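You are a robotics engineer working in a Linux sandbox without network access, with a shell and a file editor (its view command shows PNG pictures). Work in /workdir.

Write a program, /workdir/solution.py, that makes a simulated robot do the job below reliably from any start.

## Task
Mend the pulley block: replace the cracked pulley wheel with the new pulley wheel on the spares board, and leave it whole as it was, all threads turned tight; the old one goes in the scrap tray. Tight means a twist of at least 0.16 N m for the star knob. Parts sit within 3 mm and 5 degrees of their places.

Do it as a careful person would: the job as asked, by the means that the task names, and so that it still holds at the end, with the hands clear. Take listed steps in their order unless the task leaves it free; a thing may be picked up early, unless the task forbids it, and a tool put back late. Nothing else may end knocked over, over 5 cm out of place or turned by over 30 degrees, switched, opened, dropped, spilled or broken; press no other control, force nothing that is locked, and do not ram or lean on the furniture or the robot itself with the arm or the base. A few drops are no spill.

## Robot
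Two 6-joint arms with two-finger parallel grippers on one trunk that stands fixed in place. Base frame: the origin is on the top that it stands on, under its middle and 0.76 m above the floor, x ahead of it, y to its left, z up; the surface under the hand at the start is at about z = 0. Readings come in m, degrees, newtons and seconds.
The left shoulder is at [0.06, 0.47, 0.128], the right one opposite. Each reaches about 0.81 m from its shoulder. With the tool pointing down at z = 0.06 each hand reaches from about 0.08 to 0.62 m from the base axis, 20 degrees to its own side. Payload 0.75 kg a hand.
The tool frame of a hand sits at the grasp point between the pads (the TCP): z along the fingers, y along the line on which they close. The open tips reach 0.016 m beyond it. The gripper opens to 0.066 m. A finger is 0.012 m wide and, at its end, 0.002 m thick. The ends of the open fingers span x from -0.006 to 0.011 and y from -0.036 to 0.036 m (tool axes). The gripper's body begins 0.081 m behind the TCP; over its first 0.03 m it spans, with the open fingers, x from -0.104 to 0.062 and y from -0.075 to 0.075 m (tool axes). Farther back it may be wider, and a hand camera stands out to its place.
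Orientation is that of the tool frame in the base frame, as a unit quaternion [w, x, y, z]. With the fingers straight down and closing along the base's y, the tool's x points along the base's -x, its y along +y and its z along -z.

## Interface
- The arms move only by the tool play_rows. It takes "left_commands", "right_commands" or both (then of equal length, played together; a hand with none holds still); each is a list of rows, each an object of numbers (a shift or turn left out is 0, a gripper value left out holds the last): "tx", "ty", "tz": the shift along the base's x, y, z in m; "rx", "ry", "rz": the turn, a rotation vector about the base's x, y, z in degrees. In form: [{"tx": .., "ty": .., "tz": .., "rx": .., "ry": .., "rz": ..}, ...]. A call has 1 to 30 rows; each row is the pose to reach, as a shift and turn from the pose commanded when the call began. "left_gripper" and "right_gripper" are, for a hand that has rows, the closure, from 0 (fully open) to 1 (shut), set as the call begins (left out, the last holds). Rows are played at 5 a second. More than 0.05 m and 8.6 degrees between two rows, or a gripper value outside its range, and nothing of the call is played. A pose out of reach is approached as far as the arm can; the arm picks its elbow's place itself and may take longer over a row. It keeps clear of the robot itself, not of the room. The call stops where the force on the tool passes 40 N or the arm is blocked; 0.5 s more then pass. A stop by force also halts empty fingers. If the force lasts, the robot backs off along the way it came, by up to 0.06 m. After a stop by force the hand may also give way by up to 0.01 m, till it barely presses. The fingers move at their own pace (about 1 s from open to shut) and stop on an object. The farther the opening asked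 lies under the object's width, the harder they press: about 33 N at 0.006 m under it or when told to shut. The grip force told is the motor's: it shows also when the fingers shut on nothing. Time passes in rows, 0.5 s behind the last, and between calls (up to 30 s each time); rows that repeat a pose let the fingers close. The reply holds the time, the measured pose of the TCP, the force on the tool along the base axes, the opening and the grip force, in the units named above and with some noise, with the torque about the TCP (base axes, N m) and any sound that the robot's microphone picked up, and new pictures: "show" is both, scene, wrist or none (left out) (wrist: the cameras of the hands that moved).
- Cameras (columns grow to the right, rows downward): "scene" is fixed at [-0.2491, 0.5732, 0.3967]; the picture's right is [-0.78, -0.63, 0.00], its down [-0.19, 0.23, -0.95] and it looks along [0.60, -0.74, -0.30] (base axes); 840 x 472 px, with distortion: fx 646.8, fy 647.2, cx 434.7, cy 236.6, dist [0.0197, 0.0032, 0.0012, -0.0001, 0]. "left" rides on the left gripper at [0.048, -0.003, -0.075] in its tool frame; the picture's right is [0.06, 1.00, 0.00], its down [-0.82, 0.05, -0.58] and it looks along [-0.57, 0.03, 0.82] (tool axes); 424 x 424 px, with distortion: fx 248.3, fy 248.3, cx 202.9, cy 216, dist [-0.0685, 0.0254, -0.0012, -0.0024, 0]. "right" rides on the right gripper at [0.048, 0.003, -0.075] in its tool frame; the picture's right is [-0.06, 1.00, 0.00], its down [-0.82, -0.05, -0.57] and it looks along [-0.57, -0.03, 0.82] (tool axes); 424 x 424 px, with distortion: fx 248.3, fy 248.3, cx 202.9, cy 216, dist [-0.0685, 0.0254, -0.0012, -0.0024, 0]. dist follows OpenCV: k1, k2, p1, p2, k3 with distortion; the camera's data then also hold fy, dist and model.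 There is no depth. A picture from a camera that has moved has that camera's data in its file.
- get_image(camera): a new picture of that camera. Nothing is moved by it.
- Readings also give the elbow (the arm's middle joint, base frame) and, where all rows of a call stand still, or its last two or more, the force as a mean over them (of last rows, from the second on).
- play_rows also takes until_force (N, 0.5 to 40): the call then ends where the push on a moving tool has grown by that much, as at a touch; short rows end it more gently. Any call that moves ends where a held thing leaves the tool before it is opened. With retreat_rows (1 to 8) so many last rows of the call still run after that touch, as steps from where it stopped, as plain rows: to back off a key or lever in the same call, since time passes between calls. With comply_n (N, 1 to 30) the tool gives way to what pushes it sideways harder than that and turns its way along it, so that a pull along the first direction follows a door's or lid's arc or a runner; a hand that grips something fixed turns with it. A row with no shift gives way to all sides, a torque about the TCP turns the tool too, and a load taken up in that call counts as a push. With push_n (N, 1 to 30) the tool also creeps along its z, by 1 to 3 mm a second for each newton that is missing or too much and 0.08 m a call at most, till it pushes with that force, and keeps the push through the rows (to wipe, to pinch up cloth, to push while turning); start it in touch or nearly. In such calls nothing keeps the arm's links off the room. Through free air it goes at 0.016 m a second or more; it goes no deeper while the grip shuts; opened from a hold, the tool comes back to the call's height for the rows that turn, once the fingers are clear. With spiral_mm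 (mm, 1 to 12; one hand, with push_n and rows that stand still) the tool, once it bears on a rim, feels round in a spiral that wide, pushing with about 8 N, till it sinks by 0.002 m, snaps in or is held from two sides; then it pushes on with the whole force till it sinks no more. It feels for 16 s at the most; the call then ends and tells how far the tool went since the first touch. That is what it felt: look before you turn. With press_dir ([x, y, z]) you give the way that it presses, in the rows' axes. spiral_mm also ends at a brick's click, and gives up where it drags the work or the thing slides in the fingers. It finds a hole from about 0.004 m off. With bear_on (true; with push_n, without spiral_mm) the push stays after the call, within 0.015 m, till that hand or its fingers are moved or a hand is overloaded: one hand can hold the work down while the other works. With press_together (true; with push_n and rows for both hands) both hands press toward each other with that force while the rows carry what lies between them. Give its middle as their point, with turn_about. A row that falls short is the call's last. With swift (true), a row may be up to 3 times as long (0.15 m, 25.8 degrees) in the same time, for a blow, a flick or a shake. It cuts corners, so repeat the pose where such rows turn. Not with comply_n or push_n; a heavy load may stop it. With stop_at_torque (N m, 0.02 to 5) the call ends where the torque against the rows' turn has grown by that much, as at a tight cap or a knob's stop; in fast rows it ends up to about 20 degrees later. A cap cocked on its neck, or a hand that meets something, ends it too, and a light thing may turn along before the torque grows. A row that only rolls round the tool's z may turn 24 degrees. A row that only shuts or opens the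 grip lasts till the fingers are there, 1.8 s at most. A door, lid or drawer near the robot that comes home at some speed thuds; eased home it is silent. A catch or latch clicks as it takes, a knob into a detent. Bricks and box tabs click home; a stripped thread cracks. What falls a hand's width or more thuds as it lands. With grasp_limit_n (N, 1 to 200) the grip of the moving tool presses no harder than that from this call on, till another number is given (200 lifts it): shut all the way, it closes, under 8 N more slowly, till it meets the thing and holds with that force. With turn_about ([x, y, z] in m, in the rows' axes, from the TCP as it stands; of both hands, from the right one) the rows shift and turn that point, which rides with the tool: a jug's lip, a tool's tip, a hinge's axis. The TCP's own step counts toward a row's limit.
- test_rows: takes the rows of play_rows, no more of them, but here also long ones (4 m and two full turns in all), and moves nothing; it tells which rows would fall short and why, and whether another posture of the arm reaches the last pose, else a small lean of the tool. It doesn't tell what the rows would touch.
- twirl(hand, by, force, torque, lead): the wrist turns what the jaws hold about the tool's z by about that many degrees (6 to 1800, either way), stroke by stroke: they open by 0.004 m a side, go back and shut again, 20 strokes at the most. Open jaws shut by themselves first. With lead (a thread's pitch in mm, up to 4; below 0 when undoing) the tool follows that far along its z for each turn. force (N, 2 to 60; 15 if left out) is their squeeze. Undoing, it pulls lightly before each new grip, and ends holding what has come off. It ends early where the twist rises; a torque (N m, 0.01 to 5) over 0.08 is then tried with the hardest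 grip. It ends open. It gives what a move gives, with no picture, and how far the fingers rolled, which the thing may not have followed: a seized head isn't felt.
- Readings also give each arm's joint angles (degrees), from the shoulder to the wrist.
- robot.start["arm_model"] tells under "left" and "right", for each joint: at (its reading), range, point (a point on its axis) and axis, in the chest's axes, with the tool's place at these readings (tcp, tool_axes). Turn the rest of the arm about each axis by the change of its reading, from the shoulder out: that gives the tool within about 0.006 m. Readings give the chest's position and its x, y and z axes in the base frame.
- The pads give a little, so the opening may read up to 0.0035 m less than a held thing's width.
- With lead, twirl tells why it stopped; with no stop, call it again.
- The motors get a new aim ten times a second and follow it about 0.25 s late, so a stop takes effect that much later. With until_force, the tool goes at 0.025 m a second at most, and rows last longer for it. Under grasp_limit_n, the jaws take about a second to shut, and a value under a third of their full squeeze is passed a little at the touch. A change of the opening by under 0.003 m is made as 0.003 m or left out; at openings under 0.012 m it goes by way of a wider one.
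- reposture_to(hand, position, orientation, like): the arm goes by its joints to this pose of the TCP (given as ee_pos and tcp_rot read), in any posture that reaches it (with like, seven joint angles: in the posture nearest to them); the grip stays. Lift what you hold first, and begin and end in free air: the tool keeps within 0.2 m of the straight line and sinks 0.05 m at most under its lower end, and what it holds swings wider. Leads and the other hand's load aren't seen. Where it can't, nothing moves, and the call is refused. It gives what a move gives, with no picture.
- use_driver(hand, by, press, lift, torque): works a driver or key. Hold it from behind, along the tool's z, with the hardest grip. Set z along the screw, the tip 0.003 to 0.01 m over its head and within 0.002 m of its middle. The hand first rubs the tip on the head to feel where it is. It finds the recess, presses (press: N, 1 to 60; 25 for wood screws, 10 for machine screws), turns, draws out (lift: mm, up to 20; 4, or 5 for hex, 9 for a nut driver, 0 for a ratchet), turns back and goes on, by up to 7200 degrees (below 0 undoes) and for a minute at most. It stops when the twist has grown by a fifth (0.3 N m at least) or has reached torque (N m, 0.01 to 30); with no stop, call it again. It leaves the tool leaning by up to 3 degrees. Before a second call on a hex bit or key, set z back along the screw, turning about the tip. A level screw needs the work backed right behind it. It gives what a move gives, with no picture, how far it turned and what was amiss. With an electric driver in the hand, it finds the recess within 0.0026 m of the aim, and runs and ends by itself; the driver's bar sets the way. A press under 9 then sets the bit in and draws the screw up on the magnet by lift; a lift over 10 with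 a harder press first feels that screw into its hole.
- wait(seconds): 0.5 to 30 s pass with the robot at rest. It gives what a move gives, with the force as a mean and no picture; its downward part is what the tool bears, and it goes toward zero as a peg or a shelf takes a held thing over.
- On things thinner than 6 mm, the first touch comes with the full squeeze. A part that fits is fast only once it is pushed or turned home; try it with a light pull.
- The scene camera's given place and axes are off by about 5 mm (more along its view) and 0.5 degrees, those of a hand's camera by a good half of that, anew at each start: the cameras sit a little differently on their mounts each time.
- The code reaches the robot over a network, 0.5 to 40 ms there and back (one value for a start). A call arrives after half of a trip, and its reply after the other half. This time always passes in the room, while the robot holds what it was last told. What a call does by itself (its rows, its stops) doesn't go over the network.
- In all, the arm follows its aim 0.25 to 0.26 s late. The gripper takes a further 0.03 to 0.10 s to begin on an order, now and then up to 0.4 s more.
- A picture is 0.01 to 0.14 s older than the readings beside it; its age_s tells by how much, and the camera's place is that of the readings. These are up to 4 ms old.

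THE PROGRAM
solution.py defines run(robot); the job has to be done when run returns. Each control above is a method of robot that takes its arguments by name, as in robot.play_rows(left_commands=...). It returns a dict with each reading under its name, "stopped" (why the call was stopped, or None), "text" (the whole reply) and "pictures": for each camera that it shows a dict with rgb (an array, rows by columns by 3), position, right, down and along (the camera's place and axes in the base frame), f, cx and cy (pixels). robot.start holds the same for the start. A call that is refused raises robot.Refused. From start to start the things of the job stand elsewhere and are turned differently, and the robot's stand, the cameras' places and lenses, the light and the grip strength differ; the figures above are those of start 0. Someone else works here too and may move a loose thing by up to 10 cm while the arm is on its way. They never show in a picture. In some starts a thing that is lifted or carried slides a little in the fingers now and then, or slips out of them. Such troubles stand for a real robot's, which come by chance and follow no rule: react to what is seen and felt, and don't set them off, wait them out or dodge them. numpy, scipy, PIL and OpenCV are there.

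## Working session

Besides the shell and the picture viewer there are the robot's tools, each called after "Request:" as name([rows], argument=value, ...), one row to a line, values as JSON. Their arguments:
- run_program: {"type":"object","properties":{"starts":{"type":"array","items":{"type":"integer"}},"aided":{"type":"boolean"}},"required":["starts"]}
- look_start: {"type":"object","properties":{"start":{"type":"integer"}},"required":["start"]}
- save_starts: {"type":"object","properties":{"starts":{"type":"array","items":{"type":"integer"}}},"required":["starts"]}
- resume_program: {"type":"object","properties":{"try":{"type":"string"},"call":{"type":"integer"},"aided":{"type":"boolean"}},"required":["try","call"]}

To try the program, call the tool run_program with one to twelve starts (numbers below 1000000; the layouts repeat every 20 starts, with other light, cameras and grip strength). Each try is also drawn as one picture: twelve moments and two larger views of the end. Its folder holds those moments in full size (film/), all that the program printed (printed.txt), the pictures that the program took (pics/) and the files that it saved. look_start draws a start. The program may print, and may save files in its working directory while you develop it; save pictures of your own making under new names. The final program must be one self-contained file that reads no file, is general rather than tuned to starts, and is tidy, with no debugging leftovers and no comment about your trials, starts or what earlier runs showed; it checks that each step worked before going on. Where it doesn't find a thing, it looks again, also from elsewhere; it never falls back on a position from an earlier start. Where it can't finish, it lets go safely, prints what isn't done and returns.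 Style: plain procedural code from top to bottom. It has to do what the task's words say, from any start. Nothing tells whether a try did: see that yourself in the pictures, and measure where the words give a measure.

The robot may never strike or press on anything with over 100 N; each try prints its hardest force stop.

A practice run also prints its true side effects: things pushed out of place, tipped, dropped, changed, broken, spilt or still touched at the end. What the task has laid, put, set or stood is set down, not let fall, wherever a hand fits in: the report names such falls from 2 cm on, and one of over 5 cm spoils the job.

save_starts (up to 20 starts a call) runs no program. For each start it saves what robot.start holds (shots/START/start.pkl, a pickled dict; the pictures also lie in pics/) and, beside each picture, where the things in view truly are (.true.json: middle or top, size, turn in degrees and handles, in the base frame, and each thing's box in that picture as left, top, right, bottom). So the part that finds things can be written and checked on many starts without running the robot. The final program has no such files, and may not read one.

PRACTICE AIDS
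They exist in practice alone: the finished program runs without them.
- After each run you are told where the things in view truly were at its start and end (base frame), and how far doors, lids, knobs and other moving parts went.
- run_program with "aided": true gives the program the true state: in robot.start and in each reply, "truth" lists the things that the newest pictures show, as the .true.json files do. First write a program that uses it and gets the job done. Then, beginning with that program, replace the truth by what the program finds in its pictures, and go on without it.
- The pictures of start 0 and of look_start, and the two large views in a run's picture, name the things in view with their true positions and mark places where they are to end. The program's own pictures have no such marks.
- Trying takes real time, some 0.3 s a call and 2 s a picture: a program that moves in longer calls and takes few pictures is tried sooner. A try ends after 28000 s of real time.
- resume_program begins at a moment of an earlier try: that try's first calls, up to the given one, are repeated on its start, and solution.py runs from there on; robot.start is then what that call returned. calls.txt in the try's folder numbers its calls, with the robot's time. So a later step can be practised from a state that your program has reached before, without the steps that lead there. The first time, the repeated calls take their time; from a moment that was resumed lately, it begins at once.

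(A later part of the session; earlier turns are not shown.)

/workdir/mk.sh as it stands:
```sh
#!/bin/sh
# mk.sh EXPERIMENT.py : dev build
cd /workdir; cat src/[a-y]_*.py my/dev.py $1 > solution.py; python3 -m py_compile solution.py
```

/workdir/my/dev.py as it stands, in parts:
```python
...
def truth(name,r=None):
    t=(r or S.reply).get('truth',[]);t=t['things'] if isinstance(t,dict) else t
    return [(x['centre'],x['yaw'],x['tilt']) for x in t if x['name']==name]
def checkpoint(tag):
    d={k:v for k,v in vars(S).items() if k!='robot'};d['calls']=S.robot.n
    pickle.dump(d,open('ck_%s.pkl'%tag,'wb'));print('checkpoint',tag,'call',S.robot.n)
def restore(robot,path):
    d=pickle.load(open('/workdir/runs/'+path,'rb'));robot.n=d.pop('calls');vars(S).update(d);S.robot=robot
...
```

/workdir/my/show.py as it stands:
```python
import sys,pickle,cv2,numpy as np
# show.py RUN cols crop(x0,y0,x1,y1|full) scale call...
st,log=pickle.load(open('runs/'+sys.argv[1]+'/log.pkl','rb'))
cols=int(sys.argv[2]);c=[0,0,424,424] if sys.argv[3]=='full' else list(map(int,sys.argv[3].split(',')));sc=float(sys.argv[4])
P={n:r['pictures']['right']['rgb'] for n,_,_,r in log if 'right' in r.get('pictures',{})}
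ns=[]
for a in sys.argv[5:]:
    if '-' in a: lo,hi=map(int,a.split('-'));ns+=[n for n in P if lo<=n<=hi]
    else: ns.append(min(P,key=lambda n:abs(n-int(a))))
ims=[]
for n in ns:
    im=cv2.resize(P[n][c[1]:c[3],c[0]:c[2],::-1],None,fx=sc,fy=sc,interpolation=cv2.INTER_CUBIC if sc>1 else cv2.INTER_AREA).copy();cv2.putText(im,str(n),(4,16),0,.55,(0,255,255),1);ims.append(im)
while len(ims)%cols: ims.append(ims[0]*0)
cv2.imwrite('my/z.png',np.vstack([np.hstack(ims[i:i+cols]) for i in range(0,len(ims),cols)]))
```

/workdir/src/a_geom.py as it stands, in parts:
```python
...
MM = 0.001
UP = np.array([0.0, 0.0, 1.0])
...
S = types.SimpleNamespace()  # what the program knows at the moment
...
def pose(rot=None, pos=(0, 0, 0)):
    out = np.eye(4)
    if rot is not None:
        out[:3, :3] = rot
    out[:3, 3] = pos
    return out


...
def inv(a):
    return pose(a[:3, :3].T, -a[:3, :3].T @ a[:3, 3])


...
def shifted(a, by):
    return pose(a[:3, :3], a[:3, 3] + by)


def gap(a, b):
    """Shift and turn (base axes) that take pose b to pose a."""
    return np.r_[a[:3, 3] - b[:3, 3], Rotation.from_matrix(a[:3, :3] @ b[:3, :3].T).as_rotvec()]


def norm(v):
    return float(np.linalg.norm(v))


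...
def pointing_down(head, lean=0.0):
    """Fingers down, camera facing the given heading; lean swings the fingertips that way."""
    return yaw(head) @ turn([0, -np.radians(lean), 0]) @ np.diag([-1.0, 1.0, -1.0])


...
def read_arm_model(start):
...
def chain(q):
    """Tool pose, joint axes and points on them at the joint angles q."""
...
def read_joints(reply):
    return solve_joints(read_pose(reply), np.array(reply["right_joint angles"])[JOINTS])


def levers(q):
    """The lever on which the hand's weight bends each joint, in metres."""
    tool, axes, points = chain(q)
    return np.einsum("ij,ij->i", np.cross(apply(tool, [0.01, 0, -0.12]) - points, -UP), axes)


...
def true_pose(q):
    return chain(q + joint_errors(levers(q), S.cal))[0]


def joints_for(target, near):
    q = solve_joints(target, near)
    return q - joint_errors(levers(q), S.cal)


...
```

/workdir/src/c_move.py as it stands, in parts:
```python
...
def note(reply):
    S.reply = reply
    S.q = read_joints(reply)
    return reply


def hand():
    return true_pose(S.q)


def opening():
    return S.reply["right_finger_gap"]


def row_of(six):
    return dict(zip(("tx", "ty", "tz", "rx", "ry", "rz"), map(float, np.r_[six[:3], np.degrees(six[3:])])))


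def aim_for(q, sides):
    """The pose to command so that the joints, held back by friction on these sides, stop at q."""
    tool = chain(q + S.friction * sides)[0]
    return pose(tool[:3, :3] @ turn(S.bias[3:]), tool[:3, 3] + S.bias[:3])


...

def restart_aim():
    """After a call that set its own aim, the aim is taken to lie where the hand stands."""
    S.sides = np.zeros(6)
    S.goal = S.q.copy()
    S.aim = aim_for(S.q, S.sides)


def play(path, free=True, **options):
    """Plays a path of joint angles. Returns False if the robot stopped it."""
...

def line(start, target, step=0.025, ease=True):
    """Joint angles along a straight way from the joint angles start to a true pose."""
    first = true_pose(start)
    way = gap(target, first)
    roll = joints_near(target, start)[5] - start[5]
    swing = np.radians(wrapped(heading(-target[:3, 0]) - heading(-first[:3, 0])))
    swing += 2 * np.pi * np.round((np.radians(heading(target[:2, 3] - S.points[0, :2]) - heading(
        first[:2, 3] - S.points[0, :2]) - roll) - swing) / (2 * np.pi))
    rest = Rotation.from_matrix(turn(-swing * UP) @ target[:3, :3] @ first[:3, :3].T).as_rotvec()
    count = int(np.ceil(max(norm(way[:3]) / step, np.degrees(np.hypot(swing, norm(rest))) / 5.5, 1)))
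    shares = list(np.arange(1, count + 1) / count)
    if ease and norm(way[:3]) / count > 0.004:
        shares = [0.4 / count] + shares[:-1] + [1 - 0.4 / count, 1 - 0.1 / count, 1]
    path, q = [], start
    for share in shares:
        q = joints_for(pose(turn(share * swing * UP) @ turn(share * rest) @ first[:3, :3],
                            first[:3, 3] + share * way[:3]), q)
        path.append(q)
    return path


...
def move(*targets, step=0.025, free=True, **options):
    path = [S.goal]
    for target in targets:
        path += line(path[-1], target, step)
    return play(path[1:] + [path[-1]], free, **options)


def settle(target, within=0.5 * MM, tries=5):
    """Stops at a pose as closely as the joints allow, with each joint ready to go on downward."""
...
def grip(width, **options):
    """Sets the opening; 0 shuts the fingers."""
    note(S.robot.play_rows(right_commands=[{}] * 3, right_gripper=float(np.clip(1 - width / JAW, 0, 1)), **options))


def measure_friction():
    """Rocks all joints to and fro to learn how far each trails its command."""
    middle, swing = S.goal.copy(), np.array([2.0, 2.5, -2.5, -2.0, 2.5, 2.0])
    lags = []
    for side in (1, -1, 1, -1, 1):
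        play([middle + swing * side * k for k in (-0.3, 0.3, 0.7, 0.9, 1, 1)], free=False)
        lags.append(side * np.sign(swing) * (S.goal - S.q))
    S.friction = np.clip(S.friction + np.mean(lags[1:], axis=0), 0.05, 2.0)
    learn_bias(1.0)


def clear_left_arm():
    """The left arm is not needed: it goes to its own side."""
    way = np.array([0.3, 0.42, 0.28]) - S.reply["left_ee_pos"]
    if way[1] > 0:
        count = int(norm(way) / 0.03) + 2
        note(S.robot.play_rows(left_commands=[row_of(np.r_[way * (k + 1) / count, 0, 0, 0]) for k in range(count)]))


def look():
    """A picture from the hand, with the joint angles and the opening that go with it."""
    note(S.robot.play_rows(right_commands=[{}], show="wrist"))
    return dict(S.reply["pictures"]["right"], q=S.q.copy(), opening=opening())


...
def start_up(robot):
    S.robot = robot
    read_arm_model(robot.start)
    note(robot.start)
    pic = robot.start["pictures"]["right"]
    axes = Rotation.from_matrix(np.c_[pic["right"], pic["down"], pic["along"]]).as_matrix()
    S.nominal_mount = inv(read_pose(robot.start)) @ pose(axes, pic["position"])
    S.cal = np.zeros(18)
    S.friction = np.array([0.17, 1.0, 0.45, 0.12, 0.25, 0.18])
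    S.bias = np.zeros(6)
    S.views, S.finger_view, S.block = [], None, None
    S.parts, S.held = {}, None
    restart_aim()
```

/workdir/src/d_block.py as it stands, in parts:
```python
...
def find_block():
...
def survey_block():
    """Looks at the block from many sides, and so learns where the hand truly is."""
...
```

View /workdir/my/z.png

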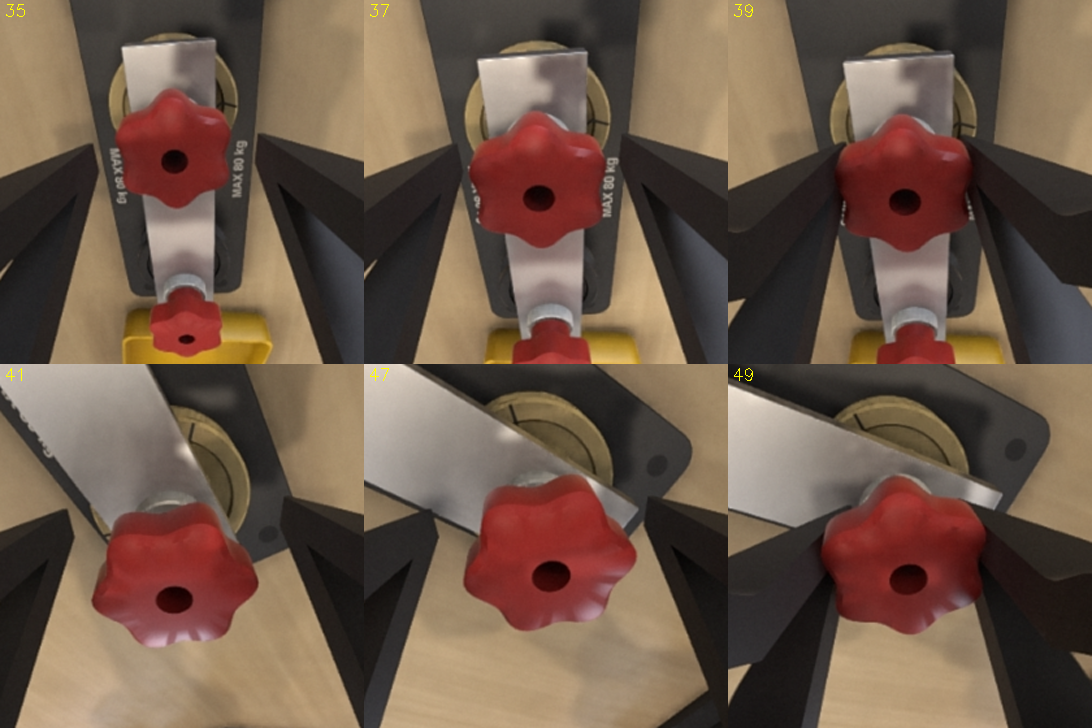

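```bash
cd /workdir
cat > my/e2.py <<'EOF'
def spin(degrees,rise=0.0,rate=20,**options):
    n=int(np.ceil(abs(degrees)/rate));q0=S.goal.copy()
    q1=joints_for(shifted(true_pose(q0),rise*UP),q0) if rise else q0.copy();q1[5]-=degrees
    return play([q0+(q1-q0)*k/n for k in list(range(1,n+1))+[n]],free=False,**options)
def experiment(robot):
    restore(robot,'006_start2/ck_knob.pkl')
    T=lambda x,z,h=0:S.block@pose(pointing_down(h),[x,0,z])
    st();print(S.q)
    z=.0905
    for i in range(9):
        spin(-120 if i==0 else -240,rate=23);st('back')
        settle(T(-.05,z,-120));st('settled')
        grip(0);st('grip')
        if i==0:
            for k in range(6):
                spin(3);st('loosen')
            spin(222,.001)
        else: spin(240,.001)
        st('turned');look();print(truth('star knob'),truth('pulley bracket'))
        z0=hand()[2,3];q=S.goal.copy()
        move(shifted(true_pose(S.goal),.006*UP),step=.002,free=False);st('pull')
        if hand()[2,3]-z0>.004: break
        play([q,q],free=False)
        z+=.001
        grip(0.05)
    move(shifted(hand(),.02*UP),step=.004);st();look();print(truth('star knob'),truth('pulley bracket'))
    checkpoint('off')
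EOF
./mk.sh my/e2.py
```

```text
(no output)
```

Request:
resume_program(try="006_start2", call=37, aided=true)

```text
start 2: the program ran to its end; ended at 231 s after 90 calls; force stops 0; side effects: none; picture: runs/007_start2/film.png
truly, at the start (base frame, m): pulley bracket middle [0.19, -0.08, 0.038], turned -93.0 degrees; pulley wheel middle [0.193, -0.03, 0.031], turned -93.0 degrees; nylon washer middle [0.193, -0.03, 0.062], turned -93.0 degrees; brass spacer middle [0.188, -0.13, 0.046], turned -93.0 degrees; pulley wheel middle [0.299, -0.332, 0.018], turned 107.0 degrees; nylon washer middle [0.188, -0.13, 0.062], turned -93.0 degrees; cover plate middle [0.19, -0.08, 0.054], turned -93.0 degrees; star knob middle [0.193, -0.03, 0.079], turned -93.0 degrees; star knob middle [0.188, -0.13, 0.079], turned -93.0 degrees; cracked pulley wheel middle [0.188, -0.13, 0.031], turned -93.0 degrees; scrap top [0.2, 0.132, 0.004], turned -101.0 degrees; pulley block leaflet middle [0.506, -0.012, 0.133], turned -110.0 degrees; scrap tray middle [0.2, 0.132, 0.016], turned -101.0 degrees; spares board middle [0.319, -0.392, 0.011], turned -75.0 degrees
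truly, at the end (base frame, m): pulley bracket middle [0.19, -0.081, 0.038], turned -93.0 degrees; pulley wheel middle [0.192, -0.031, 0.031], turned -93.0 degrees; nylon washer middle [0.192, -0.031, 0.062], turned -93.0 degrees; pulley wheel middle [0.299, -0.332, 0.018], turned 107.0 degrees; nylon washer middle [0.187, -0.131, 0.062], turned -93.0 degrees; cover plate middle [0.189, -0.081, 0.054], turned -93.0 degrees; star knob middle [0.192, -0.031, 0.079], turned -93.0 degrees; star knob middle [0.187, -0.131, 0.087], turned -95.0 degrees; cracked pulley wheel middle [0.187, -0.131, 0.031], turned -93.0 degrees; scrap top [0.2, 0.132, 0.004], turned -101.0 degrees; scrap tray middle [0.2, 0.132, 0.016], turned -101.0 degrees; spares board middle [0.319, -0.392, 0.011], turned -75.0 degrees; pulley block leaflet middle [0.506, -0.012, 0.133], turned -110.0 degrees; tee shirt middle [0.486, 0.36, 0.022], its own corners (two of the hem, then the upper outer ends) [[0.741, 0.246, 0.003], [0.741, 0.408, 0.009], [0.396, 0.455, 0.035], [0.385, 0.253, 0.046]], the middle of its top edge [0.265, 0.364, 0.008], 34% lying open; shorts middle [0.489, 0.559, 0.01], its own corners (two of the hem, then the upper outer ends) [[0.227, 0.656, 0.002], [0.277, 0.425, 0.002], [0.742, 0.488, 0.014], [0.687, 0.686, 0.002]], the middle of its top edge [0.722, 0.569, 0.006], 49% lying open; sports vest middle [0.47, 0.657, 0.037], its own corners (two of the hem, then the upper outer ends) [[0.264, 0.697, 0.002], [0.693, 0.634, 0.009], [0.564, 0.665, 0.041], [0.338, 0.698, 0.04]], the middle of its top edge [0.446, 0.671, 0.072], 30% lying open
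0, 0)]
96 pull hand [-52.28   1.6   97.6 ] head 121 z [-3.48  0.26] gap 34.7 32.7 F [-2.3, -7.0, -22.6] M [-0.02, -0.04, 0.01] 
99 back hand [-50.88  -0.36  86.38] head -120 z [-1.58  0.45] gap 49.6 0.0 F [4.6, 9.3, 0.3] M [-0.12, 0.1, 0.03] 
101 settled hand [-49.78  -0.39  96.9 ] head -120 z [-0.01  0.11] gap 49.6 0.0 F [0.4, 2.3, 5.2] M [-0.24, 0.16, 0.01] 
102 grip hand [-51.4    0.36  96.03] head -120 z [-0.59  0.12] gap 34.7 32.7 F [0.5, -1.2, 11.4] M [-0.18, 0.3, -0.07] 
103 turned hand [-51.75   0.91  97.56] head 120 z [-2.9  -0.02] gap 34.7 33.3 F [-2.1, -6.1, -6.8] M [0.06, -0.14, -0.05] 
[([0.193, -0.031, 0.079], -93.0, 0), ([0.187, -0.131, 0.085], 145.0, 0)] [([0.19, -0.081, 0.038], -93.0, 0)]
105 pull hand [-52.38   1.39  99.03] head 121 z [-3.22  0.22] gap 34.7 32.9 F [-3.2, -6.4, -22.4] M [0.04, -0.04, -0.03] 
108 back hand [-52.01   0.5   85.55] head -120 z [-1.69  0.47] gap 49.6 0.1 F [4.8, 11.1, 0.2] M [-0.2, 0.15, -0.04] 
110 settled hand [-50.29  -0.28  97.61] head -120 z [ 0.03 -0.24] gap 49.6 0.0 F [1.2, 1.0, 5.2] M [-0.19, 0.16, -0.01] 
111 grip hand [-51.03   1.2   96.56] head -120 z [-0.37  0.08] gap 34.7 33.0 F [-1.9, -1.4, 7.0] M [0.1, 0.03, -0.02] 
112 turned hand [-51.89  -0.71  98.06] head 120 z [-2.98 -0.16] gap 34.7 32.8 F [1.9, 0.0, -1.2] M [-0.31, 0.04, -0.07] 
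[([0.193, -0.032, 0.079], -93.0, 0), ([0.188, -0.132, 0.086], 23.0, 0)] [([0.19, -0.082, 0.038], -93.0, 0)]
114 pull hand [-51.07   0.88 100.25] head 120 z [-3.23 -0.13] gap 34.7 32.7 F [-2.5, -8.3, -23.4] M [0.04, -0.12, -0.01] 
117 back hand [-50.    -0.21  87.8 ] head -120 z [-1.46  0.42] gap 49.6 0.0 F [4.3, 10.1, 0.3] M [-0.2, 0.14, 0.0] 
119 settled hand [-49.6   -0.17  98.72] head -120 z [0.02 0.22] gap 49.6 0.1 F [0.9, 0.3, 4.1] M [-0.22, 0.14, 0.04] 
120 grip hand [-51.23   0.78  97.45] head -120 z [-0.46  0.21] gap 34.9 32.9 F [-1.8, -4.3, 8.6] M [0.12, 0.12, -0.04] 
121 turned hand [-51.51   1.96  99.23] head 121 z [-3.3   0.08] gap 34.7 33.5 F [-3.4, -5.3, -5.5] M [0.07, -0.2, -0.05] 
[([0.192, -0.031, 0.079], -93.0, 0), ([0.187, -0.13, 0.087], -95.0, 0)] [([0.19, -0.081, 0.038], -93.0, 0)]
123 pull hand [-51.14   2.18 101.22] head 121 z [-3.48  0.26] gap 34.7 33.2 F [-3.5, -8.9, -22.2] M [0.04, -0.11, -0.01] 
126  hand [-49.07   1.35 118.25] head 121 z [-5.34 -0.21] gap 49.6 0.1 F [-3.9, -12.4, -2.7] M [0.27, -0.03, 0.0] 
[([0.192, -0.031, 0.079], -93.0, 0), ([0.187, -0.131, 0.087], -95.0, 0)] [([0.19, -0.081, 0.038], -93.0, 0)]
checkpoint off call 127
```

```bash
cd /workdir && head -32 runs/007_start2/printed.txt | cut -c1-150; grep '^\[(' runs/007_start2/printed.txt | cut -c38-80; sed -n '38,50p' runs/007_start2/calls.txt | tr '\n' ';'
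```

```text
37  hand [-50.77   0.63  91.19] head -0 z [0.01 0.02] gap 49.9 0.0 F [-0.2, 2.2, 5.4] M [-0.24, 0.14, -0.04] 
[ 68.76   7.01 108.97  -0.46  65.73 -21.73]
38 back hand [-53.69   0.32  85.42] head -120 z [-2.99 -0.17] gap 49.9 0.0 F [-5.2, -10.0, -1.1] M [0.2, -0.14, 0.07] 
43 settled hand [-49.96   0.48  90.06] head -120 z [0.1  0.09] gap 49.9 0.1 F [1.4, 1.4, 5.3] M [-0.24, 0.15, -0.04] 
44 grip hand [-50.15   0.47  89.55] head -120 z [-0.01  0.11] gap 34.7 32.5 F [-0.4, 0.1, 7.1] M [0.08, -0.01, 0.03] 
45 loosen hand [-50.15   0.47  89.55] head -118 z [-0.02  0.08] gap 34.7 32.8 F [-0.9, -1.2, 5.2] M [0.38, -0.14, -0.36] 
46 loosen hand [-50.14   0.46  89.54] head -115 z [-0.    0.14] gap 34.7 33.7 F [-1.2, -0.6, 5.5] M [0.34, -0.12, -0.36] 
47 loosen hand [-50.24   0.46  89.54] head -111 z [-0.01  0.09] gap 34.7 32.7 F [-0.9, -0.2, 5.3] M [0.33, -0.1, -0.29] 
48 loosen hand [-50.23   0.45  89.64] head -108 z [-0.    0.16] gap 34.7 33.0 F [-0.4, -1.0, 5.2] M [0.32, -0.07, -0.26] 
49 loosen hand [-50.23   0.46  89.63] head -105 z [-0.01  0.12] gap 34.7 33.2 F [-0.2, -1.7, 2.6] M [0.38, -0.11, -0.25] 
50 loosen hand [-50.22   0.44  89.53] head -102 z [0.   0.29] gap 34.7 32.8 F [-1.2, -0.1, 3.8] M [0.23, -0.14, -0.18] 
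51 turned hand [-50.35  -0.17  91.24] head 120 z [-2.76 -0.11] gap 34.7 33.1 F [1.7, 1.6, -6.1] M [-0.07, -0.05, -0.1] 
[([0.193, -0.03, 0.079], -93.0, 0), ([0.188, -0.13, 0.08], 147.0, 0)] [([0.19, -0.08, 0.038], -93.0, 0)]
53 pull hand [-51.35   2.33  91.49] head 121 z [-3.19  0.11] gap 34.7 32.6 F [-1.6, -1.9, -22.9] M [0.23, -0.05, -0.04] 
56 back hand [-51.08   0.42  82.04] head -120 z [-1.58  0.44] gap 49.6 0.0 F [4.0, 8.8, -1.2] M [0.0, 0.01, 0.01] 
58 settled hand [-50.46   0.07  92.27] head -120 z [-0.04  0.01] gap 49.6 0.0 F [2.1, 3.0, 4.8] M [-0.24, 0.14, -0.02] 
59 grip hand [-51.33   2.04  91.41] head -120 z [-0.41  0.44] gap 34.7 32.8 F [-1.9, -3.9, 10.9] M [-0.14, 0.18, -0.03] 
60 turned hand [-51.65   1.82  92.91] head 121 z [-3.12 -0.11] gap 34.7 33.2 F [-2.5, -5.2, -4.5] M [-0.13, -0.29, 0.02] 
[([0.192, -0.031, 0.079], -93.0, 0), ([0.186, -0.131, 0.081], 24.0, 0)] [([0.189, -0.081, 0.038], -93.0, 0)]
62 pull hand [-51.18   2.06  95.91] head 121 z [-3.3   0.07] gap 34.7 32.5 F [-3.3, -8.4, -22.4] M [-0.02, -0.06, 0.03] 
65 back hand [-50.69   0.44  83.05] head -120 z [-1.55  0.55] gap 49.6 0.0 F [2.8, 6.3, -1.0] M [0.08, 0.02, -0.02] 
67 settled hand [-50.16   0.17  92.39] head -120 z [0.21 0.07] gap 49.6 0.0 F [2.4, 2.3, 5.7] M [-0.2, 0.13, -0.04] 
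68 grip hand [-51.39   1.02  92.06] head -120 z [0.01 0.23] gap 34.7 32.7 F [-0.2, -0.7, 9.3] M [0.04, 0.04, -0.02] 
69 turned hand [-51.16   1.93  93.83] head 121 z [-2.94  0.08] gap 34.8 33.1 F [-1.6, -1.6, -6.8] M [0.03, -0.18, -0.1] 
[([0.192, -0.031, 0.079], -93.0, 0), ([0.187, -0.13, 0.082], -95.0, 0)] [([0.189, -0.081, 0.038], -93.0, 0)]
71 pull hand [-52.08   2.2   95.29] head 121 z [-3.37  0.28] gap 34.7 32.7 F [-2.1, -5.7, -22.3] M [0.02, 0.04, 0.01] 
74 back hand [-51.4    0.52  84.06] head -120 z [-1.58  0.45] gap 49.8 0.0 F [3.3, 7.8, 0.6] M [-0.13, 0.08, 0.04] 
76 settled hand [-50.07   0.21  93.67] head -120 z [-0.15  0.03] gap 49.8 0.1 F [0.6, 1.9, 5.3] M [-0.24, 0.17, -0.01] 
77 grip hand [-51.21   1.35  93.23] head -120 z [-0.44  0.32] gap 34.7 32.7 F [-2.0, -3.0, 7.1] M [0.06, 0.12, -0.03] 
78 turned hand [-52.04   1.3   94.43] head 120 z [-2.98 -0.15] gap 34.7 32.9 F [-2.7, -6.7, -6.6] M [0.14, -0.04, -0.08] 
[([0.192, -0.031, 0.079], -93.0, 0), ([0.187, -0.131, 0.083], 144.0, 0)] [([0.19, -0.081, 0.038], -93.0, 0)]
80 pull hand [-52.06   1.7   95.51] head 121 z [-3.19  0.11] gap 34.7 33.1 F [-3.2, -7.1, -22.3] M [-0.01, -0.06, 0.02] 
[0.188, -0.13, 0.08], 147.0, 0)] [([0.19, -
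([0.186, -0.131, 0.081], 24.0, 0)] [([0.189
([0.187, -0.13, 0.082], -95.0, 0)] [([0.189
([0.187, -0.131, 0.083], 144.0, 0)] [([0.19
([0.187, -0.131, 0.083], 24.0, 0)] [([0.19,
([0.187, -0.131, 0.084], -96.0, 0)] [([0.19
([0.187, -0.131, 0.085], 145.0, 0)] [([0.19
([0.188, -0.132, 0.086], 23.0, 0)] [([0.19,
([0.187, -0.13, 0.087], -95.0, 0)] [([0.19,
([0.187, -0.131, 0.087], -95.0, 0)] [([0.19
38 77.5 s play_rows;39 79.6 s play_rows;40 81.7 s play_rows;41 83.9 s play_rows;42 86.0 s play_rows;43 88.1 s play_rows;44 89.6 s play_rows;45 90.5 s play_rows;46 91.5 s play_rows;47 92.4 s play_rows;48 93.3 s play_rows;49 94.2 s play_rows;50 95.2 s play_rows;
```

```bash
cd /workdir && cat > my/a10.py <<'EOF'
import sys;sys.path.insert(0,'my')
import pickle
exec(open('src/a_geom.py').read())
np.set_printoptions(precision=2,suppress=True,linewidth=200)
for run in ('003_start0','003_start4'):
    s,log=pickle.load(open('runs/'+run+'/log.pkl','rb'));read_arm_model(s)
    A=[];b=[];prev=None
    for r in log:
        q=read_joints(r)
        if prev is not None and r['tag'] in('rand',''):
            tool,axes,points=chain(q);J=np.r_[np.cross(axes,tool[:3,3]-points).T,axes.T];Ji=np.linalg.inv(J)
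            # direction at the end of the straight move
            e=gap(tool,chain(prev)[0]);sd=np.clip(np.degrees(Ji@e)/1.5,-1,1)
            R=tool[:3,:2]
            t1=Ji@np.r_[np.zeros((3,2)),R];t2=Ji@np.r_[np.cross(R.T,tool[:3,3]-points[4]).T,R]
            A.append(np.c_[np.eye(6),np.diag(sd),np.diag(levers(q))[:,1:5],t1,t2,np.degrees(Ji[:,:3])*1e-3]);b.append(r['cmd']-q)
        prev=q
    A=np.concatenate(A);b=np.concatenate(b)
    for name,cols in (('b,f',range(12)),('+lev',range(16)),('+t1',list(range(18))),('+t2',list(range(16))+[18,19]),('t1t2',range(20)),('all',range(23))):
        c=list(cols);x=np.linalg.solve(A[:,c].T@A[:,c]+1e-4*np.eye(len(c)),A[:,c].T@b);print(name,(b-A[:,c]@x).reshape(-1,6).std(0),x)
EOF
python3 my/a10.py
```

```text
b,f [0.26 0.71 0.62 0.54 0.73 0.31] [ 0.32 -0.76  0.3  -0.68 -0.67  0.37  0.01  0.75  0.45  0.06  0.29 -0.  ]
+lev [0.26 0.71 0.62 0.33 0.72 0.31] [  0.32  -1.37  -1.75  -0.52  -0.8    0.37   0.01   0.72   0.44  -0.16   0.24  -0.     1.46   7.1  -49.32 -14.59]
+t1 [0.1  0.54 0.26 0.14 0.16 0.19] [-0.02 -1.4   0.41  0.03 -1.23  0.01  0.13  0.7   0.28  0.11  0.25  0.24  0.77  1.21  3.38  4.45  0.75  0.89]
+t2 [0.26 0.71 0.62 0.17 0.19 0.24] [ 0.32 -1.37 -1.75  0.17 -1.13  0.33  0.01  0.72  0.44  0.13  0.25  0.07  1.46  7.1   7.34 -2.02  0.95  0.94]
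t1t2 [0.1  0.54 0.26 0.14 0.16 0.19] [-0.03 -1.4   0.46  0.02 -1.22  0.    0.13  0.7   0.28  0.1   0.25  0.25  0.76  1.06  2.23  4.29  0.76  0.91 -0.03 -0.04]
all [0.1  0.53 0.24 0.14 0.16 0.2 ] [-0.15 -1.45  1.87  0.   -1.11 -0.12  0.14  0.7   0.21  0.1   0.24  0.25 -0.19 -2.61  3.4   8.6   0.77  0.84 -0.06  0.05  0.03  2.4  -1.56]
b,f [0.21 0.38 0.43 0.44 0.55 0.22] [ 0.21 -0.9   0.03 -0.52 -0.37  0.3   0.04  0.92  0.53  0.12  0.26  0.07]
+lev [0.21 0.36 0.42 0.29 0.51 0.22] [  0.21   0.5   -4.33  -0.37  -0.63   0.3    0.04   0.99   0.5   -0.08   0.16   0.07  -3.39  15.1  -40.82 -29.03]
+t1 [0.07 0.25 0.2  0.09 0.16 0.16] [-0.03  0.43 -0.29  0.01 -0.89  0.03  0.13  0.96  0.41  0.08  0.15  0.24 -3.78  2.32 -2.17 -7.77  0.45  0.7 ]
+t2 [0.21 0.36 0.42 0.1  0.17 0.2 ] [ 0.21  0.5  -4.33  0.13 -0.78  0.26  0.04  0.99  0.5   0.09  0.17  0.11 -3.39 15.1   0.04 -9.77  0.62  0.74]
t1t2 [0.07 0.24 0.2  0.09 0.16 0.16] [-0.02  0.4  -0.13  0.05 -0.86  0.04  0.13  0.96  0.42  0.08  0.15  0.25 -3.76  1.91 -3.58 -7.47  0.4   0.74  0.1  -0.06]
all [0.08 0.24 0.15 0.1  0.15 0.15] [ 0.42 -0.32  0.52  0.06 -0.35  0.48  0.12  0.98  0.47  0.07  0.16  0.23 -2.71 -1.17 -4.42 -6.29  0.46  0.73  0.05 -0.06  3.09 -1.85 -3.21]
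```

```bash
cd /workdir && python3 - <<'EOF'
s=open('src/c_move.py').read()
a=s.index('def aim_for');b=s.index('def line(')
s=s[:a]+'''def lag_terms(q, sides):
    """How far the aim must lead the joints is these terms times S.lag: each joint's sag, its friction
    on the side that it came from, and the offset (mm, degrees) of the robot's aim from ours."""
    tool, axes, points = chain(q)
    back = np.linalg.pinv(np.r_[np.cross(axes, tool[:3, 3] - points).T, axes.T], 1e-3)
    return np.c_[np.eye(6), np.diag(sides), np.degrees(back[:, :3]) * MM, back[:, 3:] @ tool[:3, :3]]


def learn_lag():
    """One step of a Kalman filter, after the arm has come to rest in free air."""
    terms = lag_terms(S.q, S.sides)
    gain = S.lag_cover @ terms.T @ np.linalg.inv(terms @ S.lag_cover @ terms.T + np.eye(6) * 0.13 ** 2)
    S.lag = S.lag + gain @ (S.aim - S.q - terms @ S.lag)
    S.lag_cover = S.lag_cover - gain @ terms @ S.lag_cover


def doubt_lag(sag):
    S.lag_cover = S.lag_cover + np.diag(np.r_[sag * np.array([0.4, 1, 1, 0.4, 0.6, 0.4]), [sag / 8] * 6, [0] * 6] ** 2)


def restart_aim():
    """After a stop the robot aims at where the hand stands."""
    S.goal, S.aim, S.sides = S.q.copy(), S.q.copy(), np.zeros(6)
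    S.lag[12:] = 0
    S.lag_cover[12:], S.lag_cover[:, 12:] = 0, 0
    S.lag_cover[12:, 12:] = np.diag([3, 3, 4, 0.7, 0.7, 0.5]) ** 2
    doubt_lag(0.3)


def play(path, free=True, **options):
    """Plays a path of joint angles. Returns False if the robot stopped it."""
    doubt_lag(0.08 + 0.01 * min(15, np.abs(path[-1] - S.goal)[1:5].max()))
    aims = []
    for q in path:
        S.sides = np.clip(S.sides + (q - S.goal) / 0.08, -1, 1)
        S.goal = q
        aims.append(q + lag_terms(q, S.sides) @ S.lag)
    while aims:
        batch, aims = aims[:30], aims[30:]
        first = chain(S.aim)[0]
        note(S.robot.play_rows(right_commands=[row_of(gap(chain(a)[0], first)) for a in batch], **options))
        S.aim = batch[-1]
        if S.reply["stopped"]:
            restart_aim()
            return False
    if free:
        learn_lag()
    return True


'''+s[b:]
a=s.index('def measure_friction');b=s.index('def clear_left_arm')
s=s[:a]+'''def measure_friction():
    """Rocks all joints to and fro, so that the filter learns how far each trails its aim."""
    middle, swing = S.goal.copy(), np.array([2.0, 2.5, -2.5, -2.0, 2.5, 2.0])
    for side in (1, -1, 1, -1):
        play([middle + swing * side * k for k in (-0.3, 0.3, 0.7, 0.9, 1, 1)])


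'''+s[b:]
s=s.replace('''    S.friction = np.array([0.17, 1.0, 0.45, 0.12, 0.25, 0.18])
    S.bias = np.zeros(6)
''','''    S.lag = np.r_[np.zeros(6), 0.14, 1.0, 0.45, 0.1, 0.25, 0.22, np.zeros(6)]
    S.lag_cover = np.diag(np.r_[0.2, 1, 1, 0.2, 1, 0.2, 0.06, 0.3, 0.2, 0.06, 0.12, 0.12, np.zeros(6)]) ** 2
''').replace('''    restart_aim()
''' if False else '''    S.parts, S.held = {}, None
    restart_aim()
''','''    S.parts, S.held = {}, None
    restart_aim()
    learn_lag()
''')
s=s.replace('def measure_friction','''def spin(degrees, rise=0.0, rate=20, **options):
    """Rolls the wrist alone, anticlockwise from above, while the hand rises that far."""
    count = int(np.ceil(abs(degrees) / rate))
    start = S.goal.copy()
    end = joints_for(shifted(true_pose(start), rise * UP), start) if rise else start.copy()
    end[5] = start[5] - degrees
    return play([start + (end - start) * min(1, (k + 1) / count) for k in range(count + 1)], **options)


def measure_friction''')
open('src/c_move.py','w').write(s)
EOF
cat > my/e3.py <<'EOF'
T=lambda x,y,z,h=0:S.block@pose(pointing_down(h),[x,y,z])
def unscrew(x,verbose):
    z=.0905;grip(.05)
    move(T(x,0,.125,-120))
    plan=[240]*9+[300]
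    for i,a in enumerate(plan):
        settle(T(x,0,z,-120),within=.8*MM);grip(0)
        if i==0: spin(30,rate=5,free=False);a-=30
        if i<9:
            spin(a,a/360*.00125+.0005,free=False)
            if verbose and i%3==0: st('turned')
            z+=240/360*.00125;grip(.05);spin(-240,rate=23)
        else:
            move(shifted(true_pose(S.goal),.003*UP),free=False)
            for k in range(7): spin(40,.0003,free=False);st('last') if verbose else 0
    move(shifted(true_pose(S.goal),.008*UP),step=.002,free=False);st('pull')
    if hand()[2,3]-z<.008: raise Exception('not off')
    move(T(x,0,.13,160),step=.005);st();look()
def put(x,y,z,h=0):
    move(T(x,y,.13,h));look();move(T(x,y,z+.012,h));move(T(x,y,z+.004,h),step=.002);move(T(x,y,z-.001,h),step=.001,free=False);st('put')
    grip(opening()+.016);move(T(x,y,z+.03,h),step=.006);look();move(T(x,y,.12,h));look()
def take(x,y,z,w,lift,h=0):
    grip(min(.066,w+.018));move(T(x,y,.13,h));move(T(x,y,z+.02,h));look();settle(T(x,y,z,h));st('at');look();grip(0);st('grip');look()
    move(T(x,y,z+lift,h),step=.002,free=False);st('lift');look();doubt_lag(.3);move(T(x,y,.13,h));look()
def experiment(robot):
    start_up(robot);clear_left_arm()
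    find_block();measure_friction()
    r,pics=survey_block();print('lag',S.lag)
    unscrew(-.05,True);put(-.1,-.11,.024)
    unscrew(.05,False);put(.1,-.11,.024)
    checkpoint('knobs')
    take(-.054,0,.0755,.023,.024);put(-.05,-.11,.0175)
    take(.046,0,.0755,.023,.024);put(.04,-.11,.0175)
    take(-.004,0,.063,.034,.032);put(0,-.19,.0175)
    checkpoint('plate')
    take(-.054,0,.0585,.019,.042);put(-.005,-.11,.0175)
    checkpoint('spacer')
    take(-.054,0,.038,.056,.062);put(-.05,.11,.0175)
    for h in (0,-90,-170):
        move(T(0,-.1 if h>-100 else 0,.16,h));look()
    checkpoint('bare')
    print('lag',S.lag)
EOF
./mk.sh my/e3.py
```

```text
(no output)
```

Request:
run_program(starts=[2], aided=true)

```text
start 2: the program crashed; ended at 409 s after 205 calls; force stops 0; side effects: none; picture: runs/008_start2/film.png
truly, at the start (base frame, m): pulley bracket middle [0.19, -0.08, 0.038], turned -93.0 degrees; pulley wheel middle [0.193, -0.03, 0.031], turned -93.0 degrees; nylon washer middle [0.193, -0.03, 0.062], turned -93.0 degrees; brass spacer middle [0.188, -0.13, 0.046], turned -93.0 degrees; pulley wheel middle [0.299, -0.332, 0.018], turned 107.0 degrees; nylon washer middle [0.188, -0.13, 0.062], turned -93.0 degrees; cover plate middle [0.19, -0.08, 0.054], turned -93.0 degrees; star knob middle [0.193, -0.03, 0.079], turned -93.0 degrees; star knob middle [0.188, -0.13, 0.079], turned -93.0 degrees; cracked pulley wheel middle [0.188, -0.13, 0.031], turned -93.0 degrees; scrap top [0.2, 0.132, 0.004], turned -101.0 degrees; pulley block leaflet middle [0.506, -0.012, 0.133], turned -110.0 degrees; scrap tray middle [0.2, 0.132, 0.016], turned -101.0 degrees; spares board middle [0.319, -0.392, 0.011], turned -75.0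 degrees
truly, at the end (base frame, m): pulley bracket middle [0.212, -0.095, 0.038], turned -81.0 degrees; brass spacer middle [0.204, -0.045, 0.046], turned -81.0 degrees; pulley wheel middle [0.204, -0.045, 0.031], turned -81.0 degrees; nylon washer middle [0.204, -0.044, 0.066], turned -83.0 degrees; brass spacer middle [0.221, -0.143, 0.046], turned -80.0 degrees; pulley wheel middle [0.299, -0.332, 0.018], turned 107.0 degrees; nylon washer middle [0.215, -0.074, 0.073], turned -79.0 degrees; cover plate middle [0.209, -0.094, 0.069], turned -85.0 degrees; star knob middle [0.306, 0.012, 0.013], turned -18.0 degrees; star knob middle [0.296, -0.186, 0.013], turned 24.0 degrees; cracked pulley wheel middle [0.221, -0.143, 0.031], turned -81.0 degrees; scrap top [0.2, 0.132, 0.004], turned -101.0 degrees; pulley block leaflet middle [0.506, -0.012, 0.133], turned -110.0 degrees; spares board middle [0.319, -0.392, 0.011], turned -75.0 degrees; scrap tray middle [0.2, 0.132, 0.016], turned -101.0 degrees; tee shirt middle [0.486, 0.36, 0.022], its own corners (two of the hem, then the upper outer ends) [[0.741, 0.246, 0.003], [0.741, 0.408, 0.009], [0.396, 0.455, 0.035], [0.385, 0.253, 0.046]], the middle of its top edge [0.265, 0.364, 0.008], 34% lying open
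 -0.01] 
93 pull hand [-50.26   1.13 110.09] head 153 z [0.16 0.01] gap 34.7 32.9 F [0.9, 0.2, -7.3] M [0.24, -0.04, -0.02] 
94  hand [-51.06   1.4  129.38] head 153 z [0.17 0.02] gap 34.7 33.1 F [0.4, 0.2, -8.1] M [0.26, -0.07, -0.03] 
101 put hand [-100.58 -110.29   22.94] head -1 z [0.1  0.14] gap 34.7 33.3 F [0.3, 1.4, 4.5] M [-0.22, 0.19, -0.03] 
173 pull hand [ 48.16   1.96 108.45] head 157 z [-0.63 -0.19] gap 37.4 33.7 F [0.7, -0.3, -7.7] M [0.22, -0.08, -0.04] 
174  hand [ 48.89   1.36 127.12] head 157 z [-0.46 -0.21] gap 37.4 33.0 F [0.1, -0.8, -7.1] M [0.26, -0.08, -0.01] 
181 put hand [  99.75 -110.51   22.94] head -1 z [0.02 0.15] gap 37.4 33.2 F [0.6, 1.3, 2.2] M [-0.19, 0.17, -0.1] 
checkpoint knobs call 186
195 at hand [-53.87   0.25  76.02] head -0 z [-0.02  0.01] gap 41.4 0.1 F [0.8, 1.9, 5.1] M [-0.23, 0.19, -0.02] 
197 grip hand [-54.     1.35  75.1 ] head -0 z [-0.19  0.17] gap 33.4 32.4 F [-1.3, -2.4, 5.9] M [0.09, 0.03, -0.04] 
199 lift hand [-52.22   1.57  98.19] head 0 z [ 0.4  -0.03] gap 33.4 33.1 F [0.4, 6.1, -10.9] M [0.32, -0.2, -0.01] 
Traceback (most recent call last):
  File "solution.py", line 661, in run
    try: experiment(robot)
         ~~~~~~~~~~^^^^^^^
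  File "solution.py", line 694, in experiment
    take(-.054,0,.0755,.023,.024);put(-.05,-.11,.0175)
                                  ~~~^^^^^^^^^^^^^^^^^
  File "solution.py", line 682, in put
    move(T(x,y,.13,h));look();move(T(x,y,z+.012,h));move(T(x,y,z+.004,h),step=.002);move(T(x,y,z-.001,h),step=.001,free=False);st('put')
                              ~~~~^^^^^^^^^^^^^^^^^
  File "solution.py", line 398, in move
    return play(path[1:] + [path[-1]], free, **options)
  File "solution.py", line 355, in play
    note(S.robot.play_rows(right_commands=[row_of(gap(chain(a)[0], first)) for a in batch], **options))
         ~~~~~~~~~~~~~~~~~^^^^^^^^^^^^^^^^^^^^^^^^^^^^^^^^^^^^^^^^^^^^^^^^^^^^^^^^^^^^^^^^^^^^^^^^^^^^
  File "solution.py", line 644, in g
    r=f(**k);s.n+=1;s.log.append((s.n,name,k,r));return r
Refused: row 1 steps farther than a row can; nothing moved
```

```bash
cd /workdir && head -16 runs/008_start2/printed.txt | cut -c1-150; python3 - <<'EOF'
import pickle
st,log=pickle.load(open('/workdir/runs/008_start2/log.pkl','rb'))
last=None
for n,_,k,r in log:
    t=r.get('truth',[]);t=t['things'] if isinstance(t,dict) else t
    b=[(x['centre'][:2],x['yaw']) for x in t if x['name']=='pulley bracket']
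    if b and b!=last: print(n,b);last=b
print([(n,r['right_finger_gap']) for n,_,k,r in log if k.get('right_gripper')==1])
EOF
python3 my/show.py 008_start2 4 50,0,370,320 1 95 97 103 105 196 198 200 202
```

```text
lag [-0.15 -1.26 -0.41  0.09 -0.   -0.04  0.15  0.95  0.56  0.18  0.22  0.3  -0.38 -0.79 -5.01  0.73  0.68  0.05]
37 turned hand [-49.79   0.19  91.17] head 120 z [-0.04 -0.15] gap 34.7 32.7 F [-0.7, -3.8, -12.2] M [0.18, -0.15, -0.03] 
55 turned hand [-50.06  -3.37  93.31] head 120 z [ 0.25 -0.3 ] gap 34.3 33.5 F [2.3, -1.2, -11.8] M [0.05, -0.19, -0.09] 
70 turned hand [-51.47   1.43  95.04] head 120 z [-0.5   0.19] gap 34.7 32.9 F [-0.3, -2.9, -7.7] M [0.1, -0.03, -0.13] 
86 last hand [-50.58   0.18 101.09] head -80 z [ 0.04 -0.03] gap 34.7 32.8 F [0.6, 1.5, -5.8] M [-0.24, 0.01, 0.03] 
87 last hand [-49.7   -0.04 102.1 ] head -40 z [ 0.16 -0.17] gap 34.7 33.0 F [-0.3, -2.8, -6.8] M [0.27, -0.06, -0.04] 
88 last hand [-49.     0.27 102.42] head 0 z [ 0.33 -0.27] gap 34.7 33.2 F [2.5, 4.3, -2.9] M [-0.2, 0.13, -0.05] 
89 last hand [-48.85   0.36 103.35] head 40 z [ 0.48 -0.35] gap 34.7 33.3 F [1.4, 4.5, -4.8] M [0.08, -0.01, -0.03] 
90 last hand [-48.65   0.71 103.66] head 80 z [ 0.4  -0.15] gap 34.7 33.2 F [-0.1, 0.6, -5.8] M [0.09, -0.05, -0.03] 
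91 last hand [-49.04   0.5  104.69] head 120 z [ 0.47 -0.22] gap 34.7 33.3 F [0.9, 5.6, -3.9] M [0.0, 0.01, -0.05] 
92 last hand [-49.4    0.84 104.98] head 153 z [ 0.38 -0.11] gap 34.7 32.2 F [1.6, 5.1, -3.0] M [-0.12, 0.05, -0.01] 
93 pull hand [-50.26   1.13 110.09] head 153 z [0.16 0.01] gap 34.7 32.9 F [0.9, 0.2, -7.3] M [0.24, -0.04, -0.02] 
94  hand [-51.06   1.4  129.38] head 153 z [0.17 0.02] gap 34.7 33.1 F [0.4, 0.2, -8.1] M [0.26, -0.07, -0.03] 
101 put hand [-100.58 -110.29   22.94] head -1 z [0.1  0.14] gap 34.7 33.3 F [0.3, 1.4, 4.5] M [-0.22, 0.19, -0.03] 
173 pull hand [ 48.16   1.96 108.45] head 157 z [-0.63 -0.19] gap 37.4 33.7 F [0.7, -0.3, -7.7] M [0.22, -0.08, -0.04] 
174  hand [ 48.89   1.36 127.12] head 157 z [-0.46 -0.21] gap 37.4 33.0 F [0.1, -0.8, -7.1] M [0.26, -0.08, -0.01] 
1 [([0.19, -0.08], -93.0)]
50 [([0.192, -0.084], -92.0)]
55 [([0.19, -0.081], -94.0)]
80 [([0.19, -0.081], -93.0)]
85 [([0.19, -0.081], -94.0)]
115 [([0.189, -0.082], -93.0)]
136 [([0.189, -0.081], -93.0)]
137 [([0.189, -0.082], -93.0)]
138 [([0.19, -0.082], -93.0)]
142 [([0.189, -0.082], -93.0)]
146 [([0.19, -0.082], -93.0)]
147 [([0.189, -0.082], -93.0)]
148 [([0.191, -0.084], -94.0)]
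152 [([0.192, -0.083], -94.0)]
153 [([0.187, -0.083], -92.0)]
158 [([0.188, -0.08], -92.0)]
165 [([0.188, -0.081], -92.0)]
166 [([0.187, -0.081], -92.0)]
199 [([0.187, -0.082], -92.0)]
201 [([0.186, -0.092], -92.0)]
203 [([0.212, -0.095], -81.0)]
[(35, 0.0347), (42, 0.0347), (48, 0.0334), (54, 0.0343), (59, 0.0358), (64, 0.0349), (69, 0.0348), (74, 0.0347), (79, 0.0348), (84, 0.0347), (113, 0.0333), (119, 0.0347), (125, 0.0347), (131, 0.0347), (136, 0.0338), (141, 0.0347), (146, 0.0347), (152, 0.037), (158, 0.0376), (164, 0.0375), (197, 0.0334)]
```

View /workdir/my/z.png

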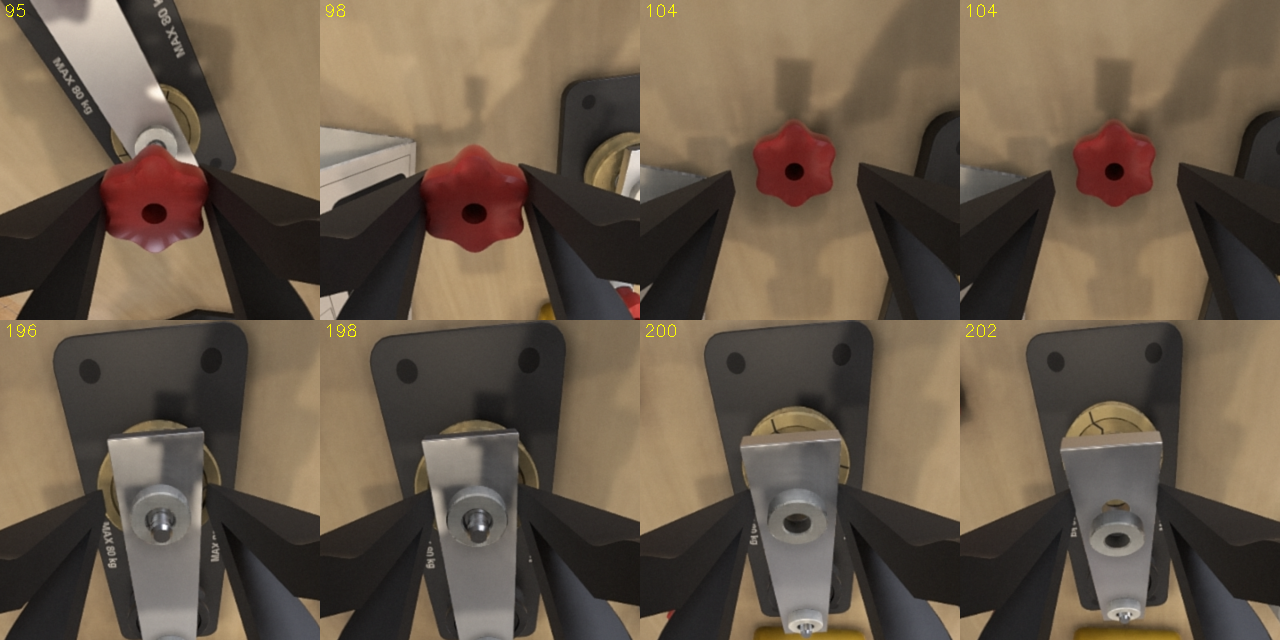

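```bash
cd /workdir
python3 - <<'EOF'
s=open('/workdir/src/c_move.py').read()
s=s.replace('''        aims.append(q + lag_terms(q, S.sides) @ S.lag)
    while aims:
''','''        last, aim = aims[-1], q + lag_terms(q, S.sides) @ S.lag
        step = gap(chain(aim)[0], chain(last)[0])
        rolls_only = np.abs(aim - last)[:5].max() < 0.05
        count = int(max(norm(step[:3]) / 0.045, np.degrees(norm(step[3:])) / (23 if rolls_only else 8))) + 1
        aims += [last + (aim - last) * (k + 1) / count for k in range(count)]
    aims = aims[1:]
    while aims:
''').replace("    aims = []\n","    aims = [S.aim]\n")
s=s.replace("gain @ (S.aim - S.q - terms @ S.lag)","gain @ np.clip(S.aim - S.q - terms @ S.lag, -1.5, 1.5)")
open('/workdir/src/c_move.py','w').write(s)
import pickle,sys
sys.path.insert(0,'/workdir/my')
st,log=pickle.load(open('/workdir/runs/008_start2/log.pkl','rb'))
for n,_,k,r in log:
    if n in (37,): print(len(k['right_commands']),[[round(v,4) for v in c.values()] for c in k['right_commands'][:3]])
EOF
python3 my/show.py 008_start2 3 140,130,270,260 3.5 196 200 202
```

```text
12 [[0.0001, 0.0004, 0.0011, 0.1543, 0.4272, 19.0857], [0.0002, 0.0008, 0.0023, 0.286, 0.8125, 38.1723], [0.0003, 0.0011, 0.0035, 0.3881, 1.1596, 57.2605]]
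```

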